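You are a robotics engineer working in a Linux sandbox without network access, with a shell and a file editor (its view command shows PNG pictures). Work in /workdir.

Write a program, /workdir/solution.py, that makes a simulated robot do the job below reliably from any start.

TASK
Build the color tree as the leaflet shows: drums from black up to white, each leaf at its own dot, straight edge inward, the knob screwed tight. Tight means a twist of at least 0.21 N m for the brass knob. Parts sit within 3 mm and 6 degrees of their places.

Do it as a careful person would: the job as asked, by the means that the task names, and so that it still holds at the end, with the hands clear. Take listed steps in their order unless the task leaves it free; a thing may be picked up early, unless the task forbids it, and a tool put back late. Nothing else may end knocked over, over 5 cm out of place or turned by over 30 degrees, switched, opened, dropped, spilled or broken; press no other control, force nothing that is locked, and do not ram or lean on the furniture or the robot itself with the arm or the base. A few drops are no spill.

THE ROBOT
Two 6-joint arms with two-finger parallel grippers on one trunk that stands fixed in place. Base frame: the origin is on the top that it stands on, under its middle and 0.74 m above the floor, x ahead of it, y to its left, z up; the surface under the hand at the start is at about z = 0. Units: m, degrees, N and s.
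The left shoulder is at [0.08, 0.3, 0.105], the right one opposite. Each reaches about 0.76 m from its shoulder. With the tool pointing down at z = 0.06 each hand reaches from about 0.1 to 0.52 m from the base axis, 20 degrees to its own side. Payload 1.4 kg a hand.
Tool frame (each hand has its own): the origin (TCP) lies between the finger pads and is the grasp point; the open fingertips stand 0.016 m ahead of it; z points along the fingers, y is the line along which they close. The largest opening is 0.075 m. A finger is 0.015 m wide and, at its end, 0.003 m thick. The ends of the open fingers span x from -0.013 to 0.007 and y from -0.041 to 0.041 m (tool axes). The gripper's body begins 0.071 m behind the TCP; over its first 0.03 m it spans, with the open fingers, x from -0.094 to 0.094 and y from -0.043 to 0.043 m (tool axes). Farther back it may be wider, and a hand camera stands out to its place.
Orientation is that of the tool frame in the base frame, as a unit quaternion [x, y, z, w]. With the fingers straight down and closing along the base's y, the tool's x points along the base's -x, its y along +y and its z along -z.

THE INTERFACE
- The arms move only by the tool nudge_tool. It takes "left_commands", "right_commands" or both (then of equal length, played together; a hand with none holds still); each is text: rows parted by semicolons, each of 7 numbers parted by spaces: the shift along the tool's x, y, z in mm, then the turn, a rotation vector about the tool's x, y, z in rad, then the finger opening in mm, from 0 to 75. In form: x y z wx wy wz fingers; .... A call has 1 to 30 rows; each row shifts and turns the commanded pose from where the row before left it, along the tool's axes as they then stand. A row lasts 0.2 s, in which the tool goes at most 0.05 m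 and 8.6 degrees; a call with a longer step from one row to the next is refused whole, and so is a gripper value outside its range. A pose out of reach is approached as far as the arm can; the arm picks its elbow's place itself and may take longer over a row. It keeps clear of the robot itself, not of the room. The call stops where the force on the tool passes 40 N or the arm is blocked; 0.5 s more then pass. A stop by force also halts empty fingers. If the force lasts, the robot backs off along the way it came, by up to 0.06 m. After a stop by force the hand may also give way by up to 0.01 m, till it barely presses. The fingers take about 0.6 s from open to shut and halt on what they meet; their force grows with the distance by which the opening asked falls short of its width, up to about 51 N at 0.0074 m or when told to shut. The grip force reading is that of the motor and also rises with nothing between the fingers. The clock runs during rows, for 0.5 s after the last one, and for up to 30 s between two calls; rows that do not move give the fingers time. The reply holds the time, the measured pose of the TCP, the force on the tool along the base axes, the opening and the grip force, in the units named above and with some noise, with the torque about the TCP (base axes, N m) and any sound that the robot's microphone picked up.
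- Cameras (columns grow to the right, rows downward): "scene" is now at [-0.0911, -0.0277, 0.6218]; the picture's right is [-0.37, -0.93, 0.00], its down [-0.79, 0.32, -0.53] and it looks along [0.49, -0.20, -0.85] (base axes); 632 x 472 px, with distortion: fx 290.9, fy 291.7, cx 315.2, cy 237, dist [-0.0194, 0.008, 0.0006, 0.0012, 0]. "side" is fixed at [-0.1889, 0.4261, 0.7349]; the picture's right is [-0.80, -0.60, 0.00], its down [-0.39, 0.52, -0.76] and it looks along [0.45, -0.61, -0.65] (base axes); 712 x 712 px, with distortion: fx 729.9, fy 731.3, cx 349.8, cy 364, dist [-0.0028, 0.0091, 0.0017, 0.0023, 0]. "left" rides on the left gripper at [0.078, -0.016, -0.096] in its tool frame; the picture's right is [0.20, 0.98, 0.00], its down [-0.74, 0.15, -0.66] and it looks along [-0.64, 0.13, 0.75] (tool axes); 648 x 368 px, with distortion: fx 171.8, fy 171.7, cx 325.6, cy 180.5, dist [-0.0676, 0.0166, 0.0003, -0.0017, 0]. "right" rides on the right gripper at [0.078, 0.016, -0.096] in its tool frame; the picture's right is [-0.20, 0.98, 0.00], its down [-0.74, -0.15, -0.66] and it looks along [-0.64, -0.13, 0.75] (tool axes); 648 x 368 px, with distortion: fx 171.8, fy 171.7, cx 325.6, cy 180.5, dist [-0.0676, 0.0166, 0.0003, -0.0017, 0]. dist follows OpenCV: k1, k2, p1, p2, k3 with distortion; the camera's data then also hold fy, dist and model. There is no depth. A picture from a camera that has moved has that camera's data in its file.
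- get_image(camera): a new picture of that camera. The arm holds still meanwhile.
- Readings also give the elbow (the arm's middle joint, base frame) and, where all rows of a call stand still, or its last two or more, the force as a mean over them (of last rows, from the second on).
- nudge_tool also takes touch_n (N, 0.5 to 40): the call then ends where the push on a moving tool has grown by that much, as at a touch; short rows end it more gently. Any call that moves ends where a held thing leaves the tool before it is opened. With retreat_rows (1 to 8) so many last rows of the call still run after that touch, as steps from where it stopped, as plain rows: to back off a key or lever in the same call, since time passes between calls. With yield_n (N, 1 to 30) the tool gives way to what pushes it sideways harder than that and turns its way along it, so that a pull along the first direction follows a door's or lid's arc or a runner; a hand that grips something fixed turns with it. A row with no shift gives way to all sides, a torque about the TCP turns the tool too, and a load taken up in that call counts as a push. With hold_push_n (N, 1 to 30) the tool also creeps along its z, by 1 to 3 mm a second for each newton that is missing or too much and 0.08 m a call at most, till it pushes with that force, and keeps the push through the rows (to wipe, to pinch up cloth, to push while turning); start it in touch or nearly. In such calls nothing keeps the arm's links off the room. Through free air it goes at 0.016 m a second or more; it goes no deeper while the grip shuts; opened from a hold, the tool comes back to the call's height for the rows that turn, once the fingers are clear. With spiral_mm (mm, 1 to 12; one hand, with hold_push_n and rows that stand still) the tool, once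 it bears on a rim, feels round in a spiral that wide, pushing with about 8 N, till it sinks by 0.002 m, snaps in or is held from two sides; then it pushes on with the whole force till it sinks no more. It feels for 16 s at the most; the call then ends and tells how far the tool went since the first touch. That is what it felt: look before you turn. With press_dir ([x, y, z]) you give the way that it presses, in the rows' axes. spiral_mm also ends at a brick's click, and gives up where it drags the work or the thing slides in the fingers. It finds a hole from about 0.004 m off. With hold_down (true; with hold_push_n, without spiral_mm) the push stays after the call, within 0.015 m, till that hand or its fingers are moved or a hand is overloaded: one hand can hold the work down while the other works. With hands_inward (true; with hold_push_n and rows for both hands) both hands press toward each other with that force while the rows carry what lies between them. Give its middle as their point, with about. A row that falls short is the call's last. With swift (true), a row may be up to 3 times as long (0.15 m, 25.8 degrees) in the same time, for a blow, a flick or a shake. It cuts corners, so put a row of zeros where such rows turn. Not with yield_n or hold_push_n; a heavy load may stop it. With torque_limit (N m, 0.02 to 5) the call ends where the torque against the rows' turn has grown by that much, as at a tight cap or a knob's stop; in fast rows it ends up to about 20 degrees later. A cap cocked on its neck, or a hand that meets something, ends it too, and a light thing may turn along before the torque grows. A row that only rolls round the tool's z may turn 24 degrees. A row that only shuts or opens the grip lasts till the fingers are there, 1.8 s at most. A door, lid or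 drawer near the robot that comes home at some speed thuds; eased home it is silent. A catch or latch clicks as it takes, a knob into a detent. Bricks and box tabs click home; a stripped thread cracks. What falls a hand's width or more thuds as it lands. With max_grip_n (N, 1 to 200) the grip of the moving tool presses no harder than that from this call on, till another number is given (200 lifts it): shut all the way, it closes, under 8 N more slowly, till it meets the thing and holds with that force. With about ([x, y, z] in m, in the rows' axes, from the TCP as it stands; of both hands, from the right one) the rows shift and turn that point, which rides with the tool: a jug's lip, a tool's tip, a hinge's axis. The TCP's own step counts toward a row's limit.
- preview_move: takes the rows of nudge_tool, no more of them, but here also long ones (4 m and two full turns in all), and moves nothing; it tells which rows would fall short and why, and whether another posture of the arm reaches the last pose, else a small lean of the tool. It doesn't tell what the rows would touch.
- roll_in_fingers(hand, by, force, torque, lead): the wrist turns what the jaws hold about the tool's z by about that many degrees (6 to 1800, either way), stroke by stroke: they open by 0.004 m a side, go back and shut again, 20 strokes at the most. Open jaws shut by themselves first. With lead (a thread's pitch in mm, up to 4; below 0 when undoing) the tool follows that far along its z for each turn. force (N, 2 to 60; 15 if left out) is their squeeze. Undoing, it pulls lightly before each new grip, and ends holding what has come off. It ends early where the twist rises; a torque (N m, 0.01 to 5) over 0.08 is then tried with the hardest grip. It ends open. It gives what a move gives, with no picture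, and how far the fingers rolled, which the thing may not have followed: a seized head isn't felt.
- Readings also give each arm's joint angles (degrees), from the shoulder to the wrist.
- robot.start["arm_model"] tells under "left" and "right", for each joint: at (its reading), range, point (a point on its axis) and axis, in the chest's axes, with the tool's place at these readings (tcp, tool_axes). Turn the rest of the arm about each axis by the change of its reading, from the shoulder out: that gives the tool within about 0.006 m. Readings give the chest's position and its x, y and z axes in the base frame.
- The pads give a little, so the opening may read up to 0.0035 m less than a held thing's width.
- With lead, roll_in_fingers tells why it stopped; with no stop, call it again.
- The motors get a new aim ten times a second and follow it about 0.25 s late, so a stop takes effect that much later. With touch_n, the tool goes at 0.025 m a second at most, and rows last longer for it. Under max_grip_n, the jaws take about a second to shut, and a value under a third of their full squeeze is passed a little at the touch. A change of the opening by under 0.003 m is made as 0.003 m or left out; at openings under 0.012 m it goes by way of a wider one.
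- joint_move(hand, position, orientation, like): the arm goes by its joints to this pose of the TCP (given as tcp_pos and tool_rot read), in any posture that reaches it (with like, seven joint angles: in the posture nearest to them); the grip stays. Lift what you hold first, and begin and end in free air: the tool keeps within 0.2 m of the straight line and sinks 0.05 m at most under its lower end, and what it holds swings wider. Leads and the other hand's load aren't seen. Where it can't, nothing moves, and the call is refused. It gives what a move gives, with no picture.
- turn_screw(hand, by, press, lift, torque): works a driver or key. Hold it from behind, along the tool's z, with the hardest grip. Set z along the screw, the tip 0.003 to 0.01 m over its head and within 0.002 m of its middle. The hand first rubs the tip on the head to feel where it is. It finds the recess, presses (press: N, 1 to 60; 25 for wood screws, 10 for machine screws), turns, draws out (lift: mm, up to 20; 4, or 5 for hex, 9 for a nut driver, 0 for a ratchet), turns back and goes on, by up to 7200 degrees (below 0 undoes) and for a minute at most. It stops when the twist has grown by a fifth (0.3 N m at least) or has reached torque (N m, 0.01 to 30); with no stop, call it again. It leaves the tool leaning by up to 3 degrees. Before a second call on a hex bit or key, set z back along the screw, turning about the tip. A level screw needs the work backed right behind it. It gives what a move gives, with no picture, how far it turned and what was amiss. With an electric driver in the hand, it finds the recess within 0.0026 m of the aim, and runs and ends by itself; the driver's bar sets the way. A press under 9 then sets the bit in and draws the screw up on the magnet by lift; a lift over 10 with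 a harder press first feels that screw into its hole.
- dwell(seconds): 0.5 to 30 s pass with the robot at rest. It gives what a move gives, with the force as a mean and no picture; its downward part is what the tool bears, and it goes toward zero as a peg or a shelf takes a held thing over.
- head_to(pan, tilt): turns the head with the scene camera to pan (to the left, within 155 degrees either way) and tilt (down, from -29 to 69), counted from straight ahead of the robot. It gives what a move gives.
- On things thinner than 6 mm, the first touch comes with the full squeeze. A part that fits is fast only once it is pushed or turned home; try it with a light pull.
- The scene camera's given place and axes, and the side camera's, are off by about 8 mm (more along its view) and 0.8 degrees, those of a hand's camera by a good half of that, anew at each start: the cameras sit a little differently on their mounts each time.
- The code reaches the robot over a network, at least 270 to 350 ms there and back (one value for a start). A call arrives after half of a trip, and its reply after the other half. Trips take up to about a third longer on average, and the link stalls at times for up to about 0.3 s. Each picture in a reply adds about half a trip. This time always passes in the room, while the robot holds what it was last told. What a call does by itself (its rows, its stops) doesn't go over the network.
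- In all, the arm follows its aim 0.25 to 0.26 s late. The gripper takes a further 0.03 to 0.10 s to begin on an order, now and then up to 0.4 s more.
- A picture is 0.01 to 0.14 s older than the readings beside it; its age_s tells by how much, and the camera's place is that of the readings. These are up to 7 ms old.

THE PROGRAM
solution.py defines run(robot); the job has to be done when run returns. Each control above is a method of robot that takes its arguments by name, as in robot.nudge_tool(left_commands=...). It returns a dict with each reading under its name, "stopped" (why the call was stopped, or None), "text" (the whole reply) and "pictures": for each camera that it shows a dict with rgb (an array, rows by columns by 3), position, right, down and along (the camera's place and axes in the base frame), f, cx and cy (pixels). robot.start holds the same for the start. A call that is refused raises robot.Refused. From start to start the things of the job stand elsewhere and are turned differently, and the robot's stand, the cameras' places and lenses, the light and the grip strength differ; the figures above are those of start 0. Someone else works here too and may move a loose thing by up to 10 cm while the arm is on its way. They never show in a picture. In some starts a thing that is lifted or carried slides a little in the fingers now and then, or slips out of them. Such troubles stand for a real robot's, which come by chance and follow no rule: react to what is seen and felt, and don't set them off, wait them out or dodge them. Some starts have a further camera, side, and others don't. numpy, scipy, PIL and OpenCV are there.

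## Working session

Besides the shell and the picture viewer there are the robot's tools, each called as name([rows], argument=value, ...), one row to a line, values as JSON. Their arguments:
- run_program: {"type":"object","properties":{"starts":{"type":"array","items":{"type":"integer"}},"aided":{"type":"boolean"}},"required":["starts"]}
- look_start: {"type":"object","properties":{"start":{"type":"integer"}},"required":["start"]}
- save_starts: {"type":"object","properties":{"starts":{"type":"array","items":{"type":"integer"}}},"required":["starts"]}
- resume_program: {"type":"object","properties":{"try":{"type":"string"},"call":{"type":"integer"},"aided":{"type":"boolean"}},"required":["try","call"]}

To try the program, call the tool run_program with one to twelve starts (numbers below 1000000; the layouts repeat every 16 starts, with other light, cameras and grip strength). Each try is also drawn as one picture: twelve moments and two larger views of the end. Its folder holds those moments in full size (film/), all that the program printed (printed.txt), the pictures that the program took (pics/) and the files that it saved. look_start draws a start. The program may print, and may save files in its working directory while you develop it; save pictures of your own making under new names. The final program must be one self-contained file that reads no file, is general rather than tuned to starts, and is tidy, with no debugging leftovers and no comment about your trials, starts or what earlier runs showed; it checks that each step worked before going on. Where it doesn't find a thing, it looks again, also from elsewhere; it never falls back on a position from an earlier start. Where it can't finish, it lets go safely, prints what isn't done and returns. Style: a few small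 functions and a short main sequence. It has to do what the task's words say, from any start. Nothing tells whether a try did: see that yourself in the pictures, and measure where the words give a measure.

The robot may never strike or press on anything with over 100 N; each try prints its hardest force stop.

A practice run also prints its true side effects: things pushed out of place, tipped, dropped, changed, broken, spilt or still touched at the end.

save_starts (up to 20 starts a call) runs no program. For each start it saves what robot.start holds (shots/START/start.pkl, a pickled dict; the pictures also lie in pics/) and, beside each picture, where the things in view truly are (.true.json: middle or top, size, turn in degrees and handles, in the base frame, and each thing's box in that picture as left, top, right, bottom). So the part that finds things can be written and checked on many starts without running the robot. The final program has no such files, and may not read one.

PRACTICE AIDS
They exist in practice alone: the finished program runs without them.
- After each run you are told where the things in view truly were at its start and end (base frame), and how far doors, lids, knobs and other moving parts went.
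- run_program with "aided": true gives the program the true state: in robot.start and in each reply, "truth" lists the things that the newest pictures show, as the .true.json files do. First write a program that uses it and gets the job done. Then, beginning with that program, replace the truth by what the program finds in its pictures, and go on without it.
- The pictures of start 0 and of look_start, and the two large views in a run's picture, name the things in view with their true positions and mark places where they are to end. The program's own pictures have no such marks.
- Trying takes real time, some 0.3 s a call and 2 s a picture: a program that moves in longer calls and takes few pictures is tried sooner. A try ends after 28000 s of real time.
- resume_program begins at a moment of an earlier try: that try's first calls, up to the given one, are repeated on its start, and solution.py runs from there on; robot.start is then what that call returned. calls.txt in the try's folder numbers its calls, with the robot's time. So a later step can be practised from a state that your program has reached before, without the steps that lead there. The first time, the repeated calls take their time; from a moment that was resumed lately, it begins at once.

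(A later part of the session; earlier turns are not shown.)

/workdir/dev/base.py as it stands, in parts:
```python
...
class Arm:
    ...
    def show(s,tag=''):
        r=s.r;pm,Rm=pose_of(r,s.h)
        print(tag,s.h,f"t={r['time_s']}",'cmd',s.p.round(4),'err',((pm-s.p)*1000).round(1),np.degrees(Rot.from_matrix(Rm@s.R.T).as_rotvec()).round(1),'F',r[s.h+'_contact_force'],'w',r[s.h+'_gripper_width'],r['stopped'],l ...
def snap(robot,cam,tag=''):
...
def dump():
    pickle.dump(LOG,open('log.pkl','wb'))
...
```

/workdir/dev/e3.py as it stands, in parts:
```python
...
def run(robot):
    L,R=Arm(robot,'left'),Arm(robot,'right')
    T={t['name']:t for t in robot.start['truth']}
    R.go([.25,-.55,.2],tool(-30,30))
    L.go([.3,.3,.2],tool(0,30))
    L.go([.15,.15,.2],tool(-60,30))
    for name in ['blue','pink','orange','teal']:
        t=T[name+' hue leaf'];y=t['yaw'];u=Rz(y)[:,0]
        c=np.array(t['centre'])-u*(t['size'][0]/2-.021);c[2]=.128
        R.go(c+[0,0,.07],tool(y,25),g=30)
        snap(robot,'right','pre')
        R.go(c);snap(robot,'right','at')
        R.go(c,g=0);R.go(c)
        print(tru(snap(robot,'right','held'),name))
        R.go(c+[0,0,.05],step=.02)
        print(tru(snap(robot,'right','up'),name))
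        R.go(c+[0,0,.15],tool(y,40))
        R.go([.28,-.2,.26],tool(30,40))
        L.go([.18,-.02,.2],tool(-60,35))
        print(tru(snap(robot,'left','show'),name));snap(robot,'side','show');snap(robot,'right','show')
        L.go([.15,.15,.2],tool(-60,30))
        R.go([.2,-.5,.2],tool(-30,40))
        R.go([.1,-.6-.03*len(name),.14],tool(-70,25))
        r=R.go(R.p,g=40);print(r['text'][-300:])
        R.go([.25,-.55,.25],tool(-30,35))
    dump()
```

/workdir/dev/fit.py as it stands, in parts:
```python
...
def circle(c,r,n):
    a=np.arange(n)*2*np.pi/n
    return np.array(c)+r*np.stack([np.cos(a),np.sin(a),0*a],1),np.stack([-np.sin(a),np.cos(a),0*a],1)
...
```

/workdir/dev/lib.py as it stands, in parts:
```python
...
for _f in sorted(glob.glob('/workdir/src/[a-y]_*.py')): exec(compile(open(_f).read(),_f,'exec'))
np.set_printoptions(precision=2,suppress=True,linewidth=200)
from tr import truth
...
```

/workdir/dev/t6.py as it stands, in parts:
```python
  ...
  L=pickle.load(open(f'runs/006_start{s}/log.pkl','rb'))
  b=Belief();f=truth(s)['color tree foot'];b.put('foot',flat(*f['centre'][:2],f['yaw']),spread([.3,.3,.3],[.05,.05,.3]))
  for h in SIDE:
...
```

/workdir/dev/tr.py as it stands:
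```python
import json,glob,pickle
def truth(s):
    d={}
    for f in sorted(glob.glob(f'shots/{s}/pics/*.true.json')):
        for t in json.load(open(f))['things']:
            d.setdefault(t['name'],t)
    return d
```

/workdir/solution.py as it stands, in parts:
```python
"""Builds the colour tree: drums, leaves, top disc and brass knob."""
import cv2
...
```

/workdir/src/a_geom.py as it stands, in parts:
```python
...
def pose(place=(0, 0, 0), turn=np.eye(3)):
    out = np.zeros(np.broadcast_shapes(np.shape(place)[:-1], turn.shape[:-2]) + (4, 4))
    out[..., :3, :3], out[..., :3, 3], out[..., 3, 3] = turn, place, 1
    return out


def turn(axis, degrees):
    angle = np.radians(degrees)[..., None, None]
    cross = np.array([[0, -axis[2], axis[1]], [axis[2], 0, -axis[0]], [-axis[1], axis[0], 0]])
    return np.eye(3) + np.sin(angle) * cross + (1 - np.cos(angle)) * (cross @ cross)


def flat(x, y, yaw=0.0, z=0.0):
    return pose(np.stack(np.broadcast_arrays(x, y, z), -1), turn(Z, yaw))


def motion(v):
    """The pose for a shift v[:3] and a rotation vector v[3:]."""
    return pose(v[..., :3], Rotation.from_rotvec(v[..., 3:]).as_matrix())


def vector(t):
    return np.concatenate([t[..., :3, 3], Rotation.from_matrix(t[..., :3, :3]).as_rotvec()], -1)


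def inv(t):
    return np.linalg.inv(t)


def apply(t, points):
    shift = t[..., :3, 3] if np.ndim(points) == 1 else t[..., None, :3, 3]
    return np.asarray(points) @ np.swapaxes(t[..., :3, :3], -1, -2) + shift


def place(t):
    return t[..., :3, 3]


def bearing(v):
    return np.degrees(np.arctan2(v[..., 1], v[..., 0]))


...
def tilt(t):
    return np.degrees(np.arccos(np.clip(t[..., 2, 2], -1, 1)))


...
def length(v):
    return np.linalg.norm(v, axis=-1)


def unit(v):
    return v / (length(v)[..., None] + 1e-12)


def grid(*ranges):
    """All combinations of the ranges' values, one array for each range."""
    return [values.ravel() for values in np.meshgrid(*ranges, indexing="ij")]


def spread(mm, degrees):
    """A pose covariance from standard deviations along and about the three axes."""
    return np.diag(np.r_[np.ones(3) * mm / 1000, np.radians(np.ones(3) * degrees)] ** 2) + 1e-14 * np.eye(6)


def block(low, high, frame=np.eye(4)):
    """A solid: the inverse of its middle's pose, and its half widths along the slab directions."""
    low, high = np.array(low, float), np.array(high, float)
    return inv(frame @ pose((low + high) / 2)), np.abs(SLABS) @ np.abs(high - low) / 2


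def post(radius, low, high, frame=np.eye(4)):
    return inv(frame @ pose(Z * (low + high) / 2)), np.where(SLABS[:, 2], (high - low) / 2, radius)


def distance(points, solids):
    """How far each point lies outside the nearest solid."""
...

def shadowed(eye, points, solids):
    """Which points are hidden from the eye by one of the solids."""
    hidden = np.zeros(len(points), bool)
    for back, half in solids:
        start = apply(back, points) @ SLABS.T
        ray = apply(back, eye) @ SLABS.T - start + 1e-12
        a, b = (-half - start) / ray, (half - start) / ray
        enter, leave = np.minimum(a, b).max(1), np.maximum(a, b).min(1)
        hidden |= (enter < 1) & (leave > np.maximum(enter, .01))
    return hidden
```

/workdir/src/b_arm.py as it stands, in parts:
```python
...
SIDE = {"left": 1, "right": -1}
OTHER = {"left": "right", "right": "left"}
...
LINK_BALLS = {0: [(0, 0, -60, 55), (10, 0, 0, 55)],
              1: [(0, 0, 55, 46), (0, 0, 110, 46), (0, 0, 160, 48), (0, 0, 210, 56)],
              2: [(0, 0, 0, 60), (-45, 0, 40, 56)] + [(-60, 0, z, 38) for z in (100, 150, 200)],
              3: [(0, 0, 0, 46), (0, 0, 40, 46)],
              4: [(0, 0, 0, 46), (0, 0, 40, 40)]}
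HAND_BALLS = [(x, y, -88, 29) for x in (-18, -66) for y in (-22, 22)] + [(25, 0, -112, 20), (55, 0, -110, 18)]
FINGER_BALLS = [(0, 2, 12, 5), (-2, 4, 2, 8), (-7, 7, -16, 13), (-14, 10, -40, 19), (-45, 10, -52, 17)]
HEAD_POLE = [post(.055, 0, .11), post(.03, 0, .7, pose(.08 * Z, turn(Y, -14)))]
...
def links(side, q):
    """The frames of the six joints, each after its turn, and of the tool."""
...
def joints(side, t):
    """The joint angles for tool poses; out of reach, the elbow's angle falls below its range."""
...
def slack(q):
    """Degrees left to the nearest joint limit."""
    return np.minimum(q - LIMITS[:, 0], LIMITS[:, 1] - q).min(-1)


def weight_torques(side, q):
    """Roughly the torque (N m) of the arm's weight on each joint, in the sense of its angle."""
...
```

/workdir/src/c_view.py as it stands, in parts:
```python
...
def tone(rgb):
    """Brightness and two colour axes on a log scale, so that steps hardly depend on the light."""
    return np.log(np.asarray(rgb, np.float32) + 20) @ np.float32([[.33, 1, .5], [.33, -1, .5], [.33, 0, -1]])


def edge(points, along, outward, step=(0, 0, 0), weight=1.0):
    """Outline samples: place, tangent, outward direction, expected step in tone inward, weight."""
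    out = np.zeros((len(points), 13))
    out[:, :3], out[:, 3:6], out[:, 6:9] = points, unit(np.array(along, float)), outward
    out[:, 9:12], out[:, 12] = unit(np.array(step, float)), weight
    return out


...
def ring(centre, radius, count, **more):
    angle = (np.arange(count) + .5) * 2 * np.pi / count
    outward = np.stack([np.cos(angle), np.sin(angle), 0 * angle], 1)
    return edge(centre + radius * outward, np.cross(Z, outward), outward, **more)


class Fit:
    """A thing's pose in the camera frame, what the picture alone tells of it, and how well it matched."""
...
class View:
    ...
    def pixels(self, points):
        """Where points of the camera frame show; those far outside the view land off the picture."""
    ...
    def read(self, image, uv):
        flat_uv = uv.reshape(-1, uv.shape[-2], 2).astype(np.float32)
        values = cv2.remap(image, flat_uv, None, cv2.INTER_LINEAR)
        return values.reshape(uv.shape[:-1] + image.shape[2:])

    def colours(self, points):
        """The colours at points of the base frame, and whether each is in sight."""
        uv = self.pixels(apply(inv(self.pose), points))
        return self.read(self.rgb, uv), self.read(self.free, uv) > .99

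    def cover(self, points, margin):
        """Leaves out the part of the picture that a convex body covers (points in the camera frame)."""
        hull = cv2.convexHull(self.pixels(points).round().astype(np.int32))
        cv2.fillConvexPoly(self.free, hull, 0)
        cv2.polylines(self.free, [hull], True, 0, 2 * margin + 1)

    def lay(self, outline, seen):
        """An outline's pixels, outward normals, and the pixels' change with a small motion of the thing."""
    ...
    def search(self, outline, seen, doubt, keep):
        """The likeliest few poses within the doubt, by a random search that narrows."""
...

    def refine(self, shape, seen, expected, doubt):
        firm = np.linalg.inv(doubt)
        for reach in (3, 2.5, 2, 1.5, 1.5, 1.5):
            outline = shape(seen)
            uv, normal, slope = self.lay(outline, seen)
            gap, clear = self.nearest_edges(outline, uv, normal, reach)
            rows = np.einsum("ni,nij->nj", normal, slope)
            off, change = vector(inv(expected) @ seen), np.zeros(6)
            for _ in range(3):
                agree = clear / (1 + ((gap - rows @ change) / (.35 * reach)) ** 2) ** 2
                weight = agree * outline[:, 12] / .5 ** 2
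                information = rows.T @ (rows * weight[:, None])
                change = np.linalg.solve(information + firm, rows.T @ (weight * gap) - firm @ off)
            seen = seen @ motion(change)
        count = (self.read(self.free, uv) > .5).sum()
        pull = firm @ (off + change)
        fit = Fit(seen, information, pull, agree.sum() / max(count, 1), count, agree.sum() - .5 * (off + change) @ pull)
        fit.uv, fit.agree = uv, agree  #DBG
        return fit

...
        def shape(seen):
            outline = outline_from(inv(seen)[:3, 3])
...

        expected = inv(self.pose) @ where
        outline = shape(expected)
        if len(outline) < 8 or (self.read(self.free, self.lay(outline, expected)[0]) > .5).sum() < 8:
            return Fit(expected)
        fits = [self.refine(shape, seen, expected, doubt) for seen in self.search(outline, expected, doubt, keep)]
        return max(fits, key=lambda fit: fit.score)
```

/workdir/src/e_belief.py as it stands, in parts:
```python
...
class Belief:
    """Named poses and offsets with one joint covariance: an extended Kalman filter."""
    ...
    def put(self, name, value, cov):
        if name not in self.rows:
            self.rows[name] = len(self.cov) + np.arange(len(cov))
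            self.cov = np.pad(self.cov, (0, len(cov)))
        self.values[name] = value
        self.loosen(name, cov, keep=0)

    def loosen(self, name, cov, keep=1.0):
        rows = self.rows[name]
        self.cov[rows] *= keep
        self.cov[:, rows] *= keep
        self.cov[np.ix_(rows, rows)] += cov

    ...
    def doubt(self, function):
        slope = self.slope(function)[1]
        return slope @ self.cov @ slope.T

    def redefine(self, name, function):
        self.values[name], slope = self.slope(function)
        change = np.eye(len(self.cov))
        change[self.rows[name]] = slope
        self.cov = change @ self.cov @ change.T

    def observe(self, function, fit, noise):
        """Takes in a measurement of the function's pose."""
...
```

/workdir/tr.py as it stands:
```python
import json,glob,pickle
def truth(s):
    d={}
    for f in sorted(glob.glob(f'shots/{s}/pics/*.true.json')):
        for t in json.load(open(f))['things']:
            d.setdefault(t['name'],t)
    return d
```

```bash
cd /workdir
cat > src/d_kit.py <<'E'
# ---------------------------------------------------------------- the shapes of the fingers and the kit

FINGER_BACK = np.array([[6.7, 3.3, 12.5], [6.7, 5, 3.5], [6.7, 7.2, -8.5], [6.7, 13.7, -25.5], [6, 25.2, -50.5]]) / 1000
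FINGER_PAD = np.array([[-9.8, .4, 12.5], [-17.8, .4, 3.5], [-25.8, .4, -8.5], [-37.8, .4, -25.5]]) / 1000
FINGER_TIP = np.array([[6.7, .5, 16.5], [6.7, 2.5, 16.5]]) / 1000
FINGER_ROOT = np.array([[6, 27, -70], [6, 0, -70], [-60, 0, -60]]) / 1000
PALM = np.array([[x, y, z] for x in (.012, -.09) for y in (-.06, .06) for z in (-.056, -.085)])

FOOT_RADIUS, FOOT_TOP, ROD_TOP, ROD_RADIUS = .098, .024, .173, .004
DOT_CIRCLE, DOT_RADIUS = .0806, .0076
CHIP_WIDTH, CHIP_HEIGHT, TAB_HEIGHT, LEAF_HEIGHT, LEAF_HALF = .021, .0234, .015, .132, .002
LEAF_SEAT = np.array([.0235, 0, .010])
WOOD = (200, 165, 115)
HUES = {"yellow": (232, 205, 85), "green": (65, 145, 75), "teal": (60, 155, 150), "blue": (50, 85, 165),
        "purple": (110, 60, 130), "pink": (215, 135, 160), "red": (190, 55, 50), "orange": (220, 135, 65)}
DARKER = (-1, 0, 0)


def finger(points, opening, sign):
    return (points + Y * opening / 2) * [1, sign, 1]


def finger_outline(opening):
    parts = []
    for sign in (1, -1):
        for points, outward, count in ((FINGER_BACK, sign * Y, 4), (FINGER_PAD, -sign * Y, 4), (FINGER_TIP, X + Z, 2)):
            points = finger(points, opening, sign)
            parts += [line(a, b, outward, count, step=DARKER, weight=.3) for a, b in zip(points, points[1:])]
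    return np.vstack(parts)


def seat(hue):
    """Where a leaf stands in the foot's frame: the dots follow each other in the order of HUES."""
    return flat(0, 0, 45 * list(HUES).index(hue)) @ pose(LEAF_SEAT)


class Foot:
    balls = np.zeros((0, 4))

    def outline(self, eye):
        parts = []
        for index, hue in enumerate(HUES.values()):
            out, side, _ = turn(Z, 45 * index).T
            parts.append(ring(out * DOT_CIRCLE + Z * FOOT_TOP, DOT_RADIUS, 14, step=tone(hue) - tone(WOOD)))
            for sign in (1, -1):
                at = Z * FOOT_TOP + sign * side * .003
                parts.append(line(at + out * .028, at + out * .061, sign * side, 4, step=DARKER, weight=.05))
        return np.vstack(parts)

    def solids(self, frame):
        return [post(FOOT_RADIUS, 0, FOOT_TOP, frame), post(ROD_RADIUS, 0, ROD_TOP, frame)]


class Round:
    """A drum, the disc or the knob; its frame lies in the middle of its underside."""

    def __init__(self, radius, height, bevel, hole, colour):
        self.radius, self.height, self.bevel, self.hole, self.colour = radius, height, bevel, hole, colour
        self.balls = np.array([[0, 0, height / 2, radius]])

    def outline(self, eye):
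        step = chroma(self.colour)
        rim = ring(np.zeros(3), self.radius - self.bevel, 32, step=step, weight=.3)
        out = rim[:, 6:9].copy()
        ray = eye - rim[:, :3] - Z * self.height / 2
        normal = unit(np.sign(ray[:, 2:]) * (out * ray[:, 2:] - Z * (ray * out).sum(1)[:, None]))
        rim[:, :3] += self.bevel * normal + Z * np.where(normal[:, 2:] > 0, self.height - self.bevel, self.bevel)
        rim[:, 6:9] = normal
        parts = [rim]
        if eye[2] > self.height:
            crease = ring(Z * (self.height - .3 * self.bevel), self.radius - .3 * self.bevel, 24, weight=.1)
            parts.append(crease[(crease[:, 6:9] @ eye) > self.radius + .3 * length(eye[:2])])
            if self.hole:
                parts.append(ring(Z * self.height, self.hole, 10, step=DARKER, weight=.3))
        grazing = np.degrees(np.arccos(min(self.radius / length(eye[:2]), 1)))
        for sign in (1, -1):
            out = turn(Z, bearing(eye) + sign * grazing) @ X
            parts.append(line(out * self.radius + Z * self.bevel, out * self.radius + Z * (self.height - self.bevel),
                              out, round(self.height / .004), step=step, weight=.3))
        return np.vstack(parts)

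    def solids(self, frame):
        return [post(self.radius, 0, self.height, frame)]


class Leaf:
    """Its frame lies at the foot of the straight edge: x points to the stepped edge, z up."""

    def __init__(self, hue, rows):
        self.colour, self.widths = HUES[hue], CHIP_WIDTH * np.array(rows)
        self.levels = TAB_HEIGHT + CHIP_HEIGHT * np.arange(len(rows) + 1)
        corners = [(.0015, 0), (.0405, 0), (.0405, TAB_HEIGHT)]
        for width, low, high in zip(self.widths, self.levels, self.levels[1:]):
            corners += [(width, low), (width, high)]
        self.corners = np.insert(corners + [(0, LEAF_HEIGHT), (0, TAB_HEIGHT), (.0015, TAB_HEIGHT)], 1, 0, 1)
        self.balls = np.array([(x, 0, z, .007) for width, z in zip([.042, *self.widths], self.levels - .008)
                               for x in np.arange(.006, width, .015)])

    def outline(self, eye):
        parts = []
        for a, b in zip(self.corners, np.roll(self.corners, -1, 0)):
            out, count = np.cross(unit(b - a), Y), round(length(b - a) / .006)
            step = chroma(self.colour) if max(a[2], b[2]) > TAB_HEIGHT else (0, 0, 0)
            for face in (LEAF_HALF * Y, -LEAF_HALF * Y):
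                if count and ((eye - a) @ out > 0) != ((eye - face) @ face > 0):
                    parts.append(line(a + face, b + face, out + unit(face), count, step=step, weight=.3))
        return np.vstack(parts)

    def solids(self, frame):
        return [block((0, -LEAF_HALF, 0), (self.widths.max(), LEAF_HALF, LEAF_HEIGHT), frame)]


class Holder:
    """Its frame lies under its middle, turned as its leaves are."""
    half, height = np.array([.04, .095]), .024
    seats = [pose((-.021, y, .010)) for y in (.069, .023, -.023, -.069)]

    def outline(self, eye):
        parts = []
        for out in (X, Y, -X, -Y):
            side = np.cross(Z, out)
            middle, reach = out * (np.abs(out[:2]) @ self.half), side * (np.abs(side[:2]) @ self.half)
            if (eye - middle) @ out < 0:
                middle = middle + Z * self.height
            parts.append(line(middle - reach, middle + reach, out, round(length(reach) / .005), step=chroma(WOOD),
                              weight=.1))
        return np.vstack(parts)

    def solids(self, frame):
        return [block((*-self.half, 0), (*self.half, self.height), frame)]


DRUMS = ["black", "dark grey", "light grey", "white"]
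LEAF_STEPS = [["blue", "teal", "green"], ["purple", "yellow"], ["pink", "red", "orange"]]
KIT = {"foot": Foot(), "left holder": Holder(), "right holder": Holder(),
       "black": Round(.019, .031, .001, .005, (35, 35, 35)), "dark grey": Round(.019, .028, .001, .005, (90, 90, 90)),
       "light grey": Round(.019, .032, .001, .005, (170, 170, 170)),
       "white": Round(.019, .029, .001, .005, (235, 235, 235)),
       "disc": Round(.028, .014, .001, .005, WOOD), "knob": Round(.016, .018, .003, 0, (170, 125, 40))}
KIT |= {hue: Leaf(hue, rows) for hue, rows in {
    "yellow": (2, 2, 3, 4, 4), "green": (2, 3, 4, 3, 2), "teal": (2, 3, 3, 3, 2), "blue": (3, 4, 3, 2, 2),
    "purple": (3, 4, 4, 3, 2), "pink": (2, 2, 3, 4, 3), "red": (3, 4, 4, 3, 2), "orange": (2, 3, 4, 4, 2)}.items()}


E
python3 - <<'E'
p='src/c_view.py';s=open(p).read()
s=s.replace('''def edge(points''','''def chroma(rgb):
    return (tone(rgb) * [0, 1, 1]).round(2)


def edge(points''',1)
s=s.replace('''    def fit(self, outline_from, where, doubt, solids=(), keep=4):
        """Fits a thing that should be at a pose of the base frame; the solids may hide parts of it."""
        def shape(seen):
            outline = outline_from(inv(seen)[:3, 3])
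            return outline[~shadowed(self.pose[:3, 3], apply(where, outline[:, :3]), solids)]

        expected = inv(self.pose) @ where
        outline = shape(expected)
        if len(outline) < 8 or (self.read(self.free, self.lay(outline, expected)[0]) > .5).sum() < 8:
            return Fit(expected)
        fits = [self.refine(shape, seen, expected, doubt) for seen in self.search(outline, expected, doubt, keep)]
        return max(fits, key=lambda fit: fit.score)
''','''    def fit(self, outline, where, doubt, keep=4):
        """Fits the outline of a thing that should be near a pose of the base frame."""
        expected = inv(self.pose) @ where
        if len(outline) < 8 or self.colours(apply(where, outline[:, :3]))[1].sum() < 8:
            return Fit(expected)
        fits = [self.refine(outline, seen, expected, doubt) for seen in self.search(outline, expected, doubt, keep)]
        return max(fits, key=lambda fit: fit.score)
''')
s=s.replace('''    def refine(self, shape, seen''','''    def refine(self, outline, seen''').replace('''            outline = shape(seen)
''','')
open(p,'w').write(s)
p='src/a_geom.py';s=open(p).read()
s=s.replace('''def shadowed(eye, points, solids):
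    """Which points are hidden from the eye by one of the solids."""
    hidden = np.zeros(len(points), bool)
''','''def shadowed(eye, points, solids, centres, radii):
    """Which points are hidden from the eye by one of the solids or balls."""
    rays = points - eye
    share = np.clip(rays @ (centres - eye).T / (rays ** 2).sum(1)[:, None], 0, 1)
    hidden = (length(eye + share[..., None] * rays[:, None] - centres) < radii).any(1)
''')
open(p,'w').write(s)
p='src/b_arm.py';s=open(p).read()
s=s.replace("FINGER_BALLS = [(0, 2, 12, 5), (-2, 4, 2, 8), (-7, 7, -16, 13), (-14, 10, -40, 19), (-45, 10, -52, 17)]",
"FINGER_BALLS = [(3, 2, 12, 4), (-5, 2, 12, 4), (1, 3, 1, 6), (-13, 2, 1, 6), (-2, 6, -16, 10), (-22, 4, -16, 10),\n                (-9, 11, -42, 18), (-42, 8, -46, 17)]")
open(p,'w').write(s)
E
cat > src/f_world.py <<'E'
class Trouble(Exception):
    """A step that did not work."""


class World:
    """The robot, the things found so far, and what each of them is fixed to."""

    def __init__(self, robot):
        self.robot, self.belief, self.parent = robot, Belief(), {}
        self.chance = np.random.default_rng(0)
        self.arms = {side: Arm(self, side) for side in SIDE}
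        self.add("head", View(robot.start["pictures"]["scene"]).given, spread(0, 0))
        self.add("scene eye", np.eye(4), spread([5, 5, 9], .6), "head")

    def add(self, name, local, cov, parent=None):
        self.belief.put(name, local, cov)
        self.parent[name] = parent

    def where(self, name, get=None):
        get = get or self.belief.values.get
        if name in self.arms:
            return self.arms[name].tool(get)
        return self.where(self.parent[name], get) @ get(name) if self.parent[name] else get(name)

    def between(self, frame, name):
        """The function that gives a thing's pose in another's frame."""
        return lambda get=None: (inv(self.where(frame, get)) if frame else np.eye(4)) @ self.where(name, get)

    def fasten(self, name, parent, doubt):
        self.belief.redefine(name, self.between(parent, name))
        self.belief.loosen(name, doubt)
        self.parent[name] = parent

    def solids(self, without=()):
        standing = [name for name in self.parent if name in KIT and name not in without]
        return HEAD_POLE + [solid for name in standing for solid in KIT[name].solids(self.where(name))]

    def look(self, camera):
        view = View(self.robot.get_image(camera=camera)["pictures"][camera])
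        view.camera = camera
        if camera == "scene":
            self.belief.values["head"] = view.given
        else:
            self.arms[camera].arrive(view.given @ inv(self.arms[camera].mount))
            self.arms[camera].mask(view)
        view.pose = self.where(camera + " eye")
        return view

    def hidden(self, view, points, without=()):
        bodies = [arm.body() for side, arm in self.arms.items() if side != view.camera]
        centres, radii = (np.concatenate(part) for part in zip(*bodies))
        return shadowed(place(view.pose), points, self.solids(without), centres, radii)

    def outline(self, view, name, where):
        outline = KIT[name].outline(apply(inv(where), place(view.pose)))
        return outline[~self.hidden(view, apply(where, outline[:, :3] + .0005 * Z), [name])]

    def measure(self, view, name, outline, noise, least):
        """Fits an outline where the thing is expected and, if it matches well enough, learns from it."""
        seen = self.between(view.camera + " eye", name)
        view.pose = self.where(view.camera + " eye")
        fit = view.fit(outline, self.where(name), 2 * (self.belief.doubt(seen) + noise))
        fit.good = fit.match > least and fit.count >= 15
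        debug_fit(self, view, name, fit, seen())  #DBG
        if fit.good:
            self.belief.observe(seen, fit, noise)
            view.pose = self.where(view.camera + " eye")
        return fit

    def sight(self, view, name, least=.25):
        noise = spread(.3, .1) if name == "foot" else spread(.6, .4)
        return self.measure(view, name, self.outline(view, name, self.where(name)), noise, least)


E
cat > src/g_motion.py <<'E'
# ---------------------------------------------------------------- moving an arm

DRIFT = spread(.7, .17)
FRICTION = np.array([.35, .7, -.7, .7, .45, .35])
SETTLE = np.array([2.2, -2, 1.7, -1.4, 1.15, -.9, .65, -.4, 0])[:, None] * FRICTION
FOLDED = np.array([0, -40, 85, 70, 90, 0.])


def read_pose(reply, side):
    return pose(reply[side + "_tcp_pos"], Rotation.from_quat(reply[side + "_tool_rot"]).as_matrix())


def blend(a, b, shares):
    """Poses on the straight way from a to b."""
    turned = Rotation.from_rotvec(np.outer(shares, vector(inv(a) @ b)[3:])).as_matrix()
    return pose(place(a) + np.outer(shares, place(b) - place(a)), a[:3, :3] @ turned)


def paces(a, b, step):
    """Shares of the way between two poses, so that no row goes or turns too far."""
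    v = vector(inv(a) @ b)
    count = int(max(length(v[:3]) / step, length(v[3:]) / min(.11, step * 6))) + 1
    return np.arange(1, count + 1) / count


class Arm:
    """Angles are those of the motors; poses are true ones, as far as the belief knows the arm's errors."""

    def __init__(self, world, side):
        self.world, self.side, start = world, side, world.robot.start
        self.aim = self.read = read_pose(start, side)
        self.angles = joints(side, self.read)
        self.mount = inv(self.read) @ View(start["pictures"][side]).given
        self.opening = self.width = start[side + "_gripper_width"]
        world.belief.put(side + " errors", np.r_[np.zeros(7), .1, .05, .4, .5, 0],
                         np.diag(np.r_[[2] * 6, 0, .1, .1, .2, .3, 0]) ** 2)
        world.belief.put(side, np.eye(4), DRIFT)
        world.add(side + " eye", self.mount, spread(4, .45), side)

    @property
    def load(self):
        return next((name for name in KIT if self.world.parent.get(name) == self.side), None)

    def bent(self, angles, get=None):
        errors = (get or self.world.belief.values.get)(self.side + " errors")
        return angles + errors[..., :6] + errors[..., 6:] * weight_torques(self.side, angles)

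    def tool(self, get=None):
        get = get or self.world.belief.values.get
        return links(self.side, self.bent(self.angles, get))[-1] @ get(self.side)

    def solve(self, poses):
        angles = joints(self.side, poses @ inv(self.world.belief.values[self.side]))
        return 2 * angles - self.bent(angles)

    def body(self, angles=None, opening=None, load=np.zeros((0, 4))):
        angles = self.angles if angles is None else angles
        return body(self.side, self.bent(angles), 1000 * (self.width if opening is None else opening), load)

    def mask(self, view):
        back = inv(self.world.belief.values[self.side + " eye"])
        view.cover(apply(back, PALM), 2)
        for sign in (1, -1):
            for part in ([FINGER_TIP, FINGER_BACK[:3], FINGER_PAD[:3]], [FINGER_BACK[2:], FINGER_PAD[2:], FINGER_ROOT]):
                view.cover(apply(back, finger(np.vstack(part), self.width, sign)), 2)

    def arrive(self, read):
        """Takes in a new reading; what was learnt about the last place fades with the way gone."""
        moved = vector(inv(self.read) @ read)
        keep = np.exp(-length(moved[:3]) / .1 - length(moved[3:]) / .5)
        belief = self.world.belief
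        belief.values[self.side] = motion(keep * vector(belief.values[self.side]))
        belief.loosen(self.side, (1 - keep ** 2) * DRIFT, keep)
        self.read, self.angles = read, joints(self.side, read)

    def hear(self, reply):
        for side, arm in self.world.arms.items():
            arm.arrive(read_pose(reply, side))
            arm.width = reply[side + "_gripper_width"]
        self.reply = reply
        debug_reply(self, reply)  #DBG
        if reply["stopped"]:
            self.aim = self.read

    def play(self, path, **options):
        """Runs through motor angles, one set a row; tells whether it got to the end."""
        poses = links(self.side, np.asarray(path))[-1]
        for part in np.split(poses, range(30, len(poses), 30)):
            steps = vector(inv(np.concatenate([[self.aim], part[:-1]])) @ part) * [1000, 1000, 1000, 1, 1, 1]
            rows = ";".join(" ".join(f"{v:.6f}" for v in (*step, min(1000 * self.opening, 75))) for step in steps)
            self.aim = part[-1]
            self.hear(self.world.robot.nudge_tool(**{self.side + "_commands": rows}, **options))
            if self.reply["stopped"]:
                return False
        return True

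    def line(self, goal, step=.015):
        target = links(self.side, self.solve(goal))[-1]
        return joints(self.side, blend(self.aim, target, paces(self.aim, target, step)))

    def finish(self, path, settle):
        """A fading wiggle at the end frees the joints from their friction, so the aim's own error shows."""
        done = self.play(np.vstack([path, path[-1] + SETTLE]) if settle else path)
        if done and settle:
            self.aim = blend(self.aim, self.read, [.7])[0]
        return done

    def go(self, goal, settle=True, step=.015):
        return self.finish(self.line(goal, step), settle)

    def grip(self, opening, force=200):
        self.opening = opening
        self.play([joints(self.side, self.aim)] * 4, max_grip_n=force)

    def clearance(self, angles, opening=None, load=None, without=(), alone=False):
        """The least gap of the arm and its load to the things, the table and the other arm."""
        if load is None:
            load = carried(self.load, self.world.belief.values[self.load]) if self.load else np.zeros((0, 4))
        centres, radii = self.body(angles, opening, load)
        gaps = np.minimum(distance(centres, self.world.solids([*without, self.load])), .7 - np.abs(centres[..., 1]))
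        gaps = (np.minimum(gaps, centres[..., 2] + .01) - radii)[..., 2:].min(-1)
        gaps = np.minimum(gaps, ball_gap(centres[..., 13:, :], radii[13:], centres[..., :5, :], radii[:5]))
        return gaps if alone else np.minimum(gaps, ball_gap(centres, radii, *self.world.arms[OTHER[self.side]].body()))

    def sweep(self, corners, step=.035):
        """Motor angles along straight stretches in joint space, with a halt at each corner."""
        path = []
        for a, b in zip(corners, corners[1:]):
            poses = links(self.side, np.linspace(a, b, 9))[-1]
            count = int(8 * np.max(np.linalg.norm(vector(inv(poses[:-1]) @ poses[1:]).reshape(8, 2, 3), axis=2)
                                   / [step, .125])) + 1
            path += [*np.linspace(a, b, count + 1)[1:], b]
        return np.array(path)

    def route(self, goal, margin=.025):
        """The shortest clear way among a number that fold the arm more or less at both ends."""
        ends = np.array([joints(self.side, self.aim), goal])
        folded = np.c_[ends[:, :1], np.tile(FOLDED[1:], (2, 1))]
        share, scatter = self.world.chance.uniform(size=(2, 400, 2, 1))
        vias = ends + share * (folded - ends) + scatter * self.world.chance.normal(0, 12, (400, 2, 6))
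        ways = [ends] + [np.vstack([ends[0], via, goal]) for via in vias[slack(vias).min(1) > 2]]
        ways.sort(key=lambda way: length(np.diff(way, axis=0) * [1, 1, 1, .5, .5, .3]).sum())
        opening = max(self.opening, self.width)
        spots, gaps = place(links(self.side, ends)[-1]), self.clearance(ends, opening)
        for way in ways:
            path = self.sweep(way, .02)
            away = length(place(links(self.side, path)[-1])[:, None] - spots)
            if (self.clearance(path, opening) > np.minimum((gaps - .003 + .2 * away).min(1), margin)).all():
                return way
        raise Trouble("no clear way for the %s arm" % self.side)

    def travel(self, goal, settle=True):
        """Goes through free air to a pose or to motor angles."""
        if not self.finish(self.sweep(self.route(self.solve(goal) if goal.ndim == 2 else goal)), settle):
            raise Trouble("the %s arm was stopped" % self.side)

    def rest(self):
        self.travel(FOLDED + [-20, 0, 0, 0, 0, 0], settle=False)


def carried(name, local):
    balls = KIT[name].balls
    return np.c_[apply(local, balls[:, :3]), balls[:, 3]]


def ball_gap(centres, radii, others, other_radii):
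    apart = length(centres[..., :, None, :] - others[..., None, :, :])
    return (apart - radii[:, None] - other_radii).min((-1, -2))


E
cat > /tmp/a.py <<'E'
exec(open('/workdir/dev/lib.py').read())
for q in (FOLDED,FOLDED+[-20,0,0,0,0,0]):
    f=links('left',q);print([place(x) for x in f],180-tilt(f[-1]))
print(len(body('left',FOLDED,75)[1]), sum(len(v) for v in LINK_BALLS.values()))
E
python3 /tmp/a.py
```

```text
[array([0.06, 0.3 , 0.1 ]), array([0.08, 0.3 , 0.1 ]), array([-0.09,  0.3 ,  0.31]), array([0.04, 0.3 , 0.52]), array([0.11, 0.3 , 0.49]), array([0.11, 0.3 , 0.49]), array([0.24, 0.3 , 0.38])] 65.0
[array([0.06, 0.3 , 0.1 ]), array([0.08, 0.31, 0.1 ]), array([-0.08,  0.25,  0.31]), array([0.04, 0.29, 0.52]), array([0.11, 0.32, 0.49]), array([0.11, 0.32, 0.49]), array([0.23, 0.36, 0.38])] 65.0
38 15
```

```bash
cd /workdir; sed -i 's/centres\[..., 2\] + .01) - radii/centres[..., 2]) - radii/' src/g_motion.py
cat > dev/mk_truth.py <<'E'
import sys;sys.path.insert(0,'/workdir/dev')
from tr import truth
T=[]
for s in range(16):
    t=truth(s);T.append({k:[*v['centre'],v['yaw'],v['tilt']] for k,v in t.items() if k!='leaf holder'})
    assert len(T[-1])==15,(s,T[-1].keys())
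open('/workdir/dev/layouts.py','w').write('LAYOUTS='+repr(T)+'\n')
E
python3 dev/mk_truth.py
cat > dev/dbg.py <<'E'

import pickle, time, traceback, os
np.set_printoptions(precision=1,suppress=True,linewidth=200)
DBG={'ims':[],'log':[],'truth':{},'n':0,'t':0,'calls':0,'views':[]}
NAMES={'foot':'color tree foot','disc':'top disc','knob':'brass knob'}|{d:d+' drum' for d in DRUMS}|{h:h+' hue leaf' for h in HUES}
def true_pose(name,t):
    k=KIT[name]
    if name in HUES: return flat(t[0],t[1],t[3],t[2])@pose((-k.widths.max()/2,0,-LEAF_HEIGHT/2))
    return flat(t[0],t[1],t[3],t[2]-(ROD_TOP/2 if name=='foot' else k.height/2))
def layout_of(start):
    f=[t for t in start['truth'] if t['name']=='color tree foot'][0]
    return min(LAYOUTS,key=lambda l:length(np.array(l['color tree foot'][:2])-f['centre'][:2]))
def seed(world,lay,noise=.006):
    rng=np.random.default_rng(1)
    for n in NAMES:
        if n in HUES: continue
        T=true_pose(n,lay[NAMES[n]]);T[2,3]=0;T[:2,3]+=rng.normal(size=2)*noise
        world.add(n,T,spread([9,9,.2],[.1,.1,2 if n=='foot' else 0]))
    for side,hs in (('left',['green','red','purple','yellow']),('right',['blue','pink','orange','teal'])):
        T=true_pose(hs[1],lay[NAMES[hs[1]]])@inv(Holder.seats[1]);T[2,3]=0;T[:2,3]+=rng.normal(size=2)*noise
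        world.add(side+' holder',T,spread([9,9,.2],[.1,.1,2]))
        for h,s in zip(hs,Holder.seats): world.add(h,s,spread([1,.4,.5],[1,1,.5]),side+' holder')
def note(*a):
    s=' '.join(f'{x:.3f}' if isinstance(x,float) else str(x) for x in a)
    DBG['log'].append(f"[{DBG['t']:.0f}s c{DBG['calls']}] "+s)
def say(*a):
    note(*a);print(DBG['log'][-1])
def debug_look(world,view,reply):
    DBG['calls']+=1;DBG['n']+=1;view.n=DBG['n']
    view.truth={t['name']:[*t['centre'],t['yaw'],t['tilt']] for t in reply.get('truth') or []}
    DBG['truth'].update(view.truth)
    pic=dict(reply['pictures'][view.camera])
    DBG['views'].append(dict(n=view.n,camera=view.camera,picture=pic,truth=view.truth,values=dict(world.belief.values),parent=dict(world.parent),
        where={k:world.where(k) for k in [*world.parent,*SIDE]},angles={s:a.angles for s,a in world.arms.items()},width={s:a.width for s,a in world.arms.items()},cov=world.belief.cov.astype(np.float32),rows=dict(world.belief.rows)))
def mm(T): v=vector(T);return np.r_[v[:3]*1000,np.degrees(v[3:])]
def debug_fit(world,view,name,fit,expected):
    n=getattr(view,'n',0);txt=f'{n} {view.camera[0]} {name} {fit.match:.2f}/{fit.count}'
    t=getattr(view,'truth',{}).get(NAMES.get(name));extra=''
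    if t and fit.count:
        T=true_pose(name,t);e=mm(inv(T)@view.pose@fit.seen);extra=f' vs truth {(place(view.pose@fit.seen)-place(T))*1000} {e[3:] if name in HUES or name=="foot" else ""} tilt {t[4]}'
    note('  fit',txt,'' if fit.good else 'BAD','inn',mm(inv(expected)@fit.seen),extra)
    uv=getattr(fit,'uv',view.pixels(place(expected)[None]));ag=getattr(fit,'agree',[0])
    ins=uv[(uv>0).all(1)&(uv<view.rgb.shape[1::-1]).all(1)]
    if not len(ins): ins=np.array([view.centre])
    lo,hi=ins.min(0),ins.max(0);half=max(((hi-lo)/2).max()+10,30);sc=150/half;c=(lo+hi)/2
    M=np.array([[sc,0,150-sc*c[0]],[0,sc,150-sc*c[1]]])
    v=cv2.warpAffine(view.rgb[...,::-1].clip(0,255).astype(np.uint8),M,(300,300),flags=cv2.INTER_CUBIC)
    m=cv2.warpAffine(view.free,M,(300,300))<.5;v[m]=v[m]*.8+[40,0,0]
    for u,w in zip(uv,ag): cv2.circle(v,tuple((M@[*u,1]).round().astype(int).clip(-9999,9999)),1,(0,255,0) if w>.35 else (0,0,255),-1)
    cv2.putText(v,txt,(3,13),0,.45,(0,255,255) if fit.good else (0,0,255),1)
    DBG['ims'].append(v)
def debug_reply(arm,reply):
    DBG['t']=reply['time_s'];DBG['calls']+=1
    heard=[l for l in reply['text'].split('\n') if 'heard' in l]
    s=arm.side
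    note('    ',s,'at',(place(arm.read)*1000).round(),'err',(place(arm.read)-place(arm.aim))*1000,f'{np.degrees(length(vector(inv(arm.aim)@arm.read)[3:])):.1f}','F',np.array(reply[s+'_contact_force']),'M',reply[s+'_moment'],'w',reply[s+'_gripper_width'],reply[s+'_grip_force'])
    if heard or reply['stopped']: say('  !',s,heard,reply['stopped'])
def debug_dump():
    open('log.txt','w').write('\n'.join(DBG['log'])+'\n')
    ims=DBG['ims']
    for k in range(0,len(ims),20):
        p=ims[k:k+20];p=p+[p[0]*0]*(-len(p)%5)
        cv2.imwrite(f'fits{k//20:02d}.jpg',np.vstack([np.hstack(p[i:i+5]) for i in range(0,len(p),5)]),[1,90])
    for v in DBG['views']: v['picture']['rgb']=cv2.imencode('.png',v['picture']['rgb'])[1]
    pickle.dump(DBG['views'],open('views.pkl','wb'))
def guarded(f):
    def run(robot):
        try: f(robot)
        except Exception: say(traceback.format_exc()[-700:])
        say('cpu',time.process_time());debug_dump()
    return run
E
python3 - <<'E'
p='/workdir/src/f_world.py';s=open(p).read()
s=s.replace('''        view = View(self.robot.get_image(camera=camera)["pictures"][camera])
''','''        reply = self.robot.get_image(camera=camera)
        view = View(reply["pictures"][camera])
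''').replace('''        view.pose = self.where(camera + " eye")
        return view
''','''        view.pose = self.where(camera + " eye")
        debug_look(self, view, reply)  #DBG
        return view
''')
open(p,'w').write(s)
p='/workdir/dev/lib.py';s=open(p).read()
s=s.replace("np.set_printoptions(","for _f in ('layouts','dbg'): exec(compile(open(f'/workdir/dev/{_f}.py').read(),_f+'.py','exec'))\nnp.set_printoptions(",1)
s+='''
class Fake:
    """kinematic stand-in"""
    def __init__(s,n): s.start=pickle.load(open(f'/workdir/shots/{n}/start.pkl','rb'))
def fake_world(n):
    w=World(Fake(n));seed(w,LAYOUTS[n%16],0)
    for a in w.arms.values(): a.angles=FOLDED+[-20,0,0,0,0,0];a.aim=a.read=links(a.side,a.angles)[-1]
    return w
'''
open(p,'w').write(s)
E
cat > mk.sh <<'E'
#!/bin/bash
# ./mk.sh dev/xxx.py : debug build with an experiment main
cat src/[a-y]_*.py dev/layouts.py dev/dbg.py "$@" > solution.py; python3 -m py_compile solution.py
E
chmod +x mk.sh
cat > src/i_rounds.py <<'E'
# ---------------------------------------------------------------- the drums, the disc and the knob

PINCH = np.array([0, 0, .013])


def raised(t, height):
    return pose(np.multiply.outer(height, Z)) @ t


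def pinch(name, spot, heading, lean):
    """Tool poses that pinch a round part standing at the spot, the fingertips clear of what it stands on."""
    lowest = .002 + .003 * np.cos(np.radians(lean)) + .007 * np.sin(np.radians(lean))
    return raised(tool(spot, heading, lean), np.maximum(lowest, KIT[name].height / 2 - .002)) @ pose(-PINCH)


def ease(arm, poses, opening, without, **more):
    """How comfortable a set of poses is for an arm: 1 is easy, and below 0 it won't do."""
    angles = arm.solve(poses)
    score = np.minimum(slack(angles) - 1.5, 12) / 10
    fine = score > 0
    if fine.any():
        gaps = arm.clearance(angles[fine], opening, without=without, alone=True, **more)
        score[fine] = np.minimum(score[fine], gaps / .02)
    return score


E
cat > /tmp/a.py <<'E'
exec(open('/workdir/dev/lib.py').read())
import time
def clr(arm,poses,opening,without):
    q=arm.solve(poses);sl=slack(q);c,r=arm.body(q,opening)
    g=(distance(c,arm.world.solids(without))-r)[...,2:].min(-1)
    g=np.minimum(g,ball_gap(c[...,13:,:],r[13:],c[...,:5,:],r[:5]))
    g=np.minimum(g,(c[...,2]-r)[...,2:22].min(-1))
    return np.minimum((sl-2)/10,(g-.005)/.02)
for n in range(16):
    w=fake_world(n);out=[]
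    rod=place(w.where('foot'))+Z*(ROD_TOP+.008)
    for name in DRUMS+['disc','knob']:
        o=''
        for side,arm in w.arms.items():
            leans=np.arange(-30,50,5.);hs=np.arange(-180,180,10.)
            L,H=grid(leans,hs)
            p=pinch(name,place(w.where(name)),H,L)
            a=np.minimum(clr(arm,p,.06,[name]),clr(arm,raised(p,.05),.06,[name])).reshape(len(leans),-1).max(1)
            p=pinch(name,rod,H,L)
            b=np.minimum(clr(arm,p,.05,['foot']),clr(arm,raised(p,-.04),.05,['foot'])).reshape(len(leans),-1).max(1)
            ok=leans[(a>0)&(b>0)]
            o+=side[0].upper()+(f'{ok.min():.0f}..{ok.max():.0f}' if len(ok) else '-' if a.max()<=0 else f'(p{leans[a>0].min():.0f}..{leans[a>0].max():.0f})')+' '
        out.append(o.ljust(22))
    print(n,'|'.join(out))
E
time python3 /tmp/a.py
```

```text
0 L- R-25..45           |L35..45 R-30..45      |L- R-30..45           |L35..45 R-30..45      |L35..45 R-30..45      |L- R-30..45           
1 L-30..45 R-30..45     |L-30..45 R-30..45     |L-30..45 R-30..-25    |L-30..45 R-30..45     |L-30..45 R45..45      |L-30..45 R-30..45     
2 L45..45 R-30..45      |L45..45 R-30..45      |L45..45 R-30..45      |L45..45 R-30..45      |L45..45 R-30..45      |L- R-30..45           
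3 L-20..45 R-30..45     |L-30..45 R-30..45     |L-30..45 R-30..45     |L-30..45 R-30..45     |L-30..45 R40..45      |L45..45 R-30..-15     
4 L-30..45 R-30..45     |L-30..45 R-30..45     |L30..45 R-30..45      |L-30..45 R-30..45     |L-30..45 R-           |L45..45 R-30..45      
5 L- R-30..45           |L(p-30..45) R-30..45  |L- R-30..45           |L(p-30..45) R-30..45  |L(p-25..45) R-30..40  |L- R-30..45           
6 L-30..45 R-30..45     |L-30..45 R-30..45     |L-30..45 R-30..45     |L-30..45 R-30..45     |L-30..45 R-           |L40..45 R-30..-30     
7 L- R-30..45           |L35..45 R-30..45      |L- R-30..45           |L35..45 R-30..45      |L35..45 R-30..45      |L- R-30..45           
8 L40..45 R-30..45      |L-30..45 R-30..45     |L- R-30..45           |L-30..45 R-25..45     |L-30..30 R45..45      |L- R-30..45           
9 L30..45 R-30..45      |L30..45 R-30..45      |L30..45 R-30..-15     |L30..45 R-30..45      |L-30..45 R-30..45     |L- R-30..45           
10 L- R-30..45           |L35..45 R-30..45      |L- R-30..45           |L35..45 R-30..45      |L35..45 R-30..45      |L- R-30..45           
11 L-30..45 R-30..45     |L-30..45 R40..45      |L35..45 R-30..45      |L-30..45 R-30..45     |L-30..35 R45..45      |L- R-30..45           
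12 L- R-30..45           |L35..45 R-30..45      |L- R-30..45           |L35..45 R-30..45      |L35..45 R-30..45      |L- R-30..45           
13 L-30..45 R-30..30     |L-30..45 R-30..45     |L- R-30..45           |L-30..45 R-30..45     |L-30..45 R35..45      |L- R-30..45           
14 L-30..45 R35..45      |L-30..10 R-           |L-30..45 R35..45      |L-30..45 R-           |L-30..45 R-           |L30..45 R35..45       
15 L45..45 R-30..15      |L35..45 R-30..45      |L- R-30..45           |L35..45 R-30..45      |L35..45 R-30..45      |L- R-30..45           
real	0m16.364s
user	0m16.375s
sys	0m0.164s
```

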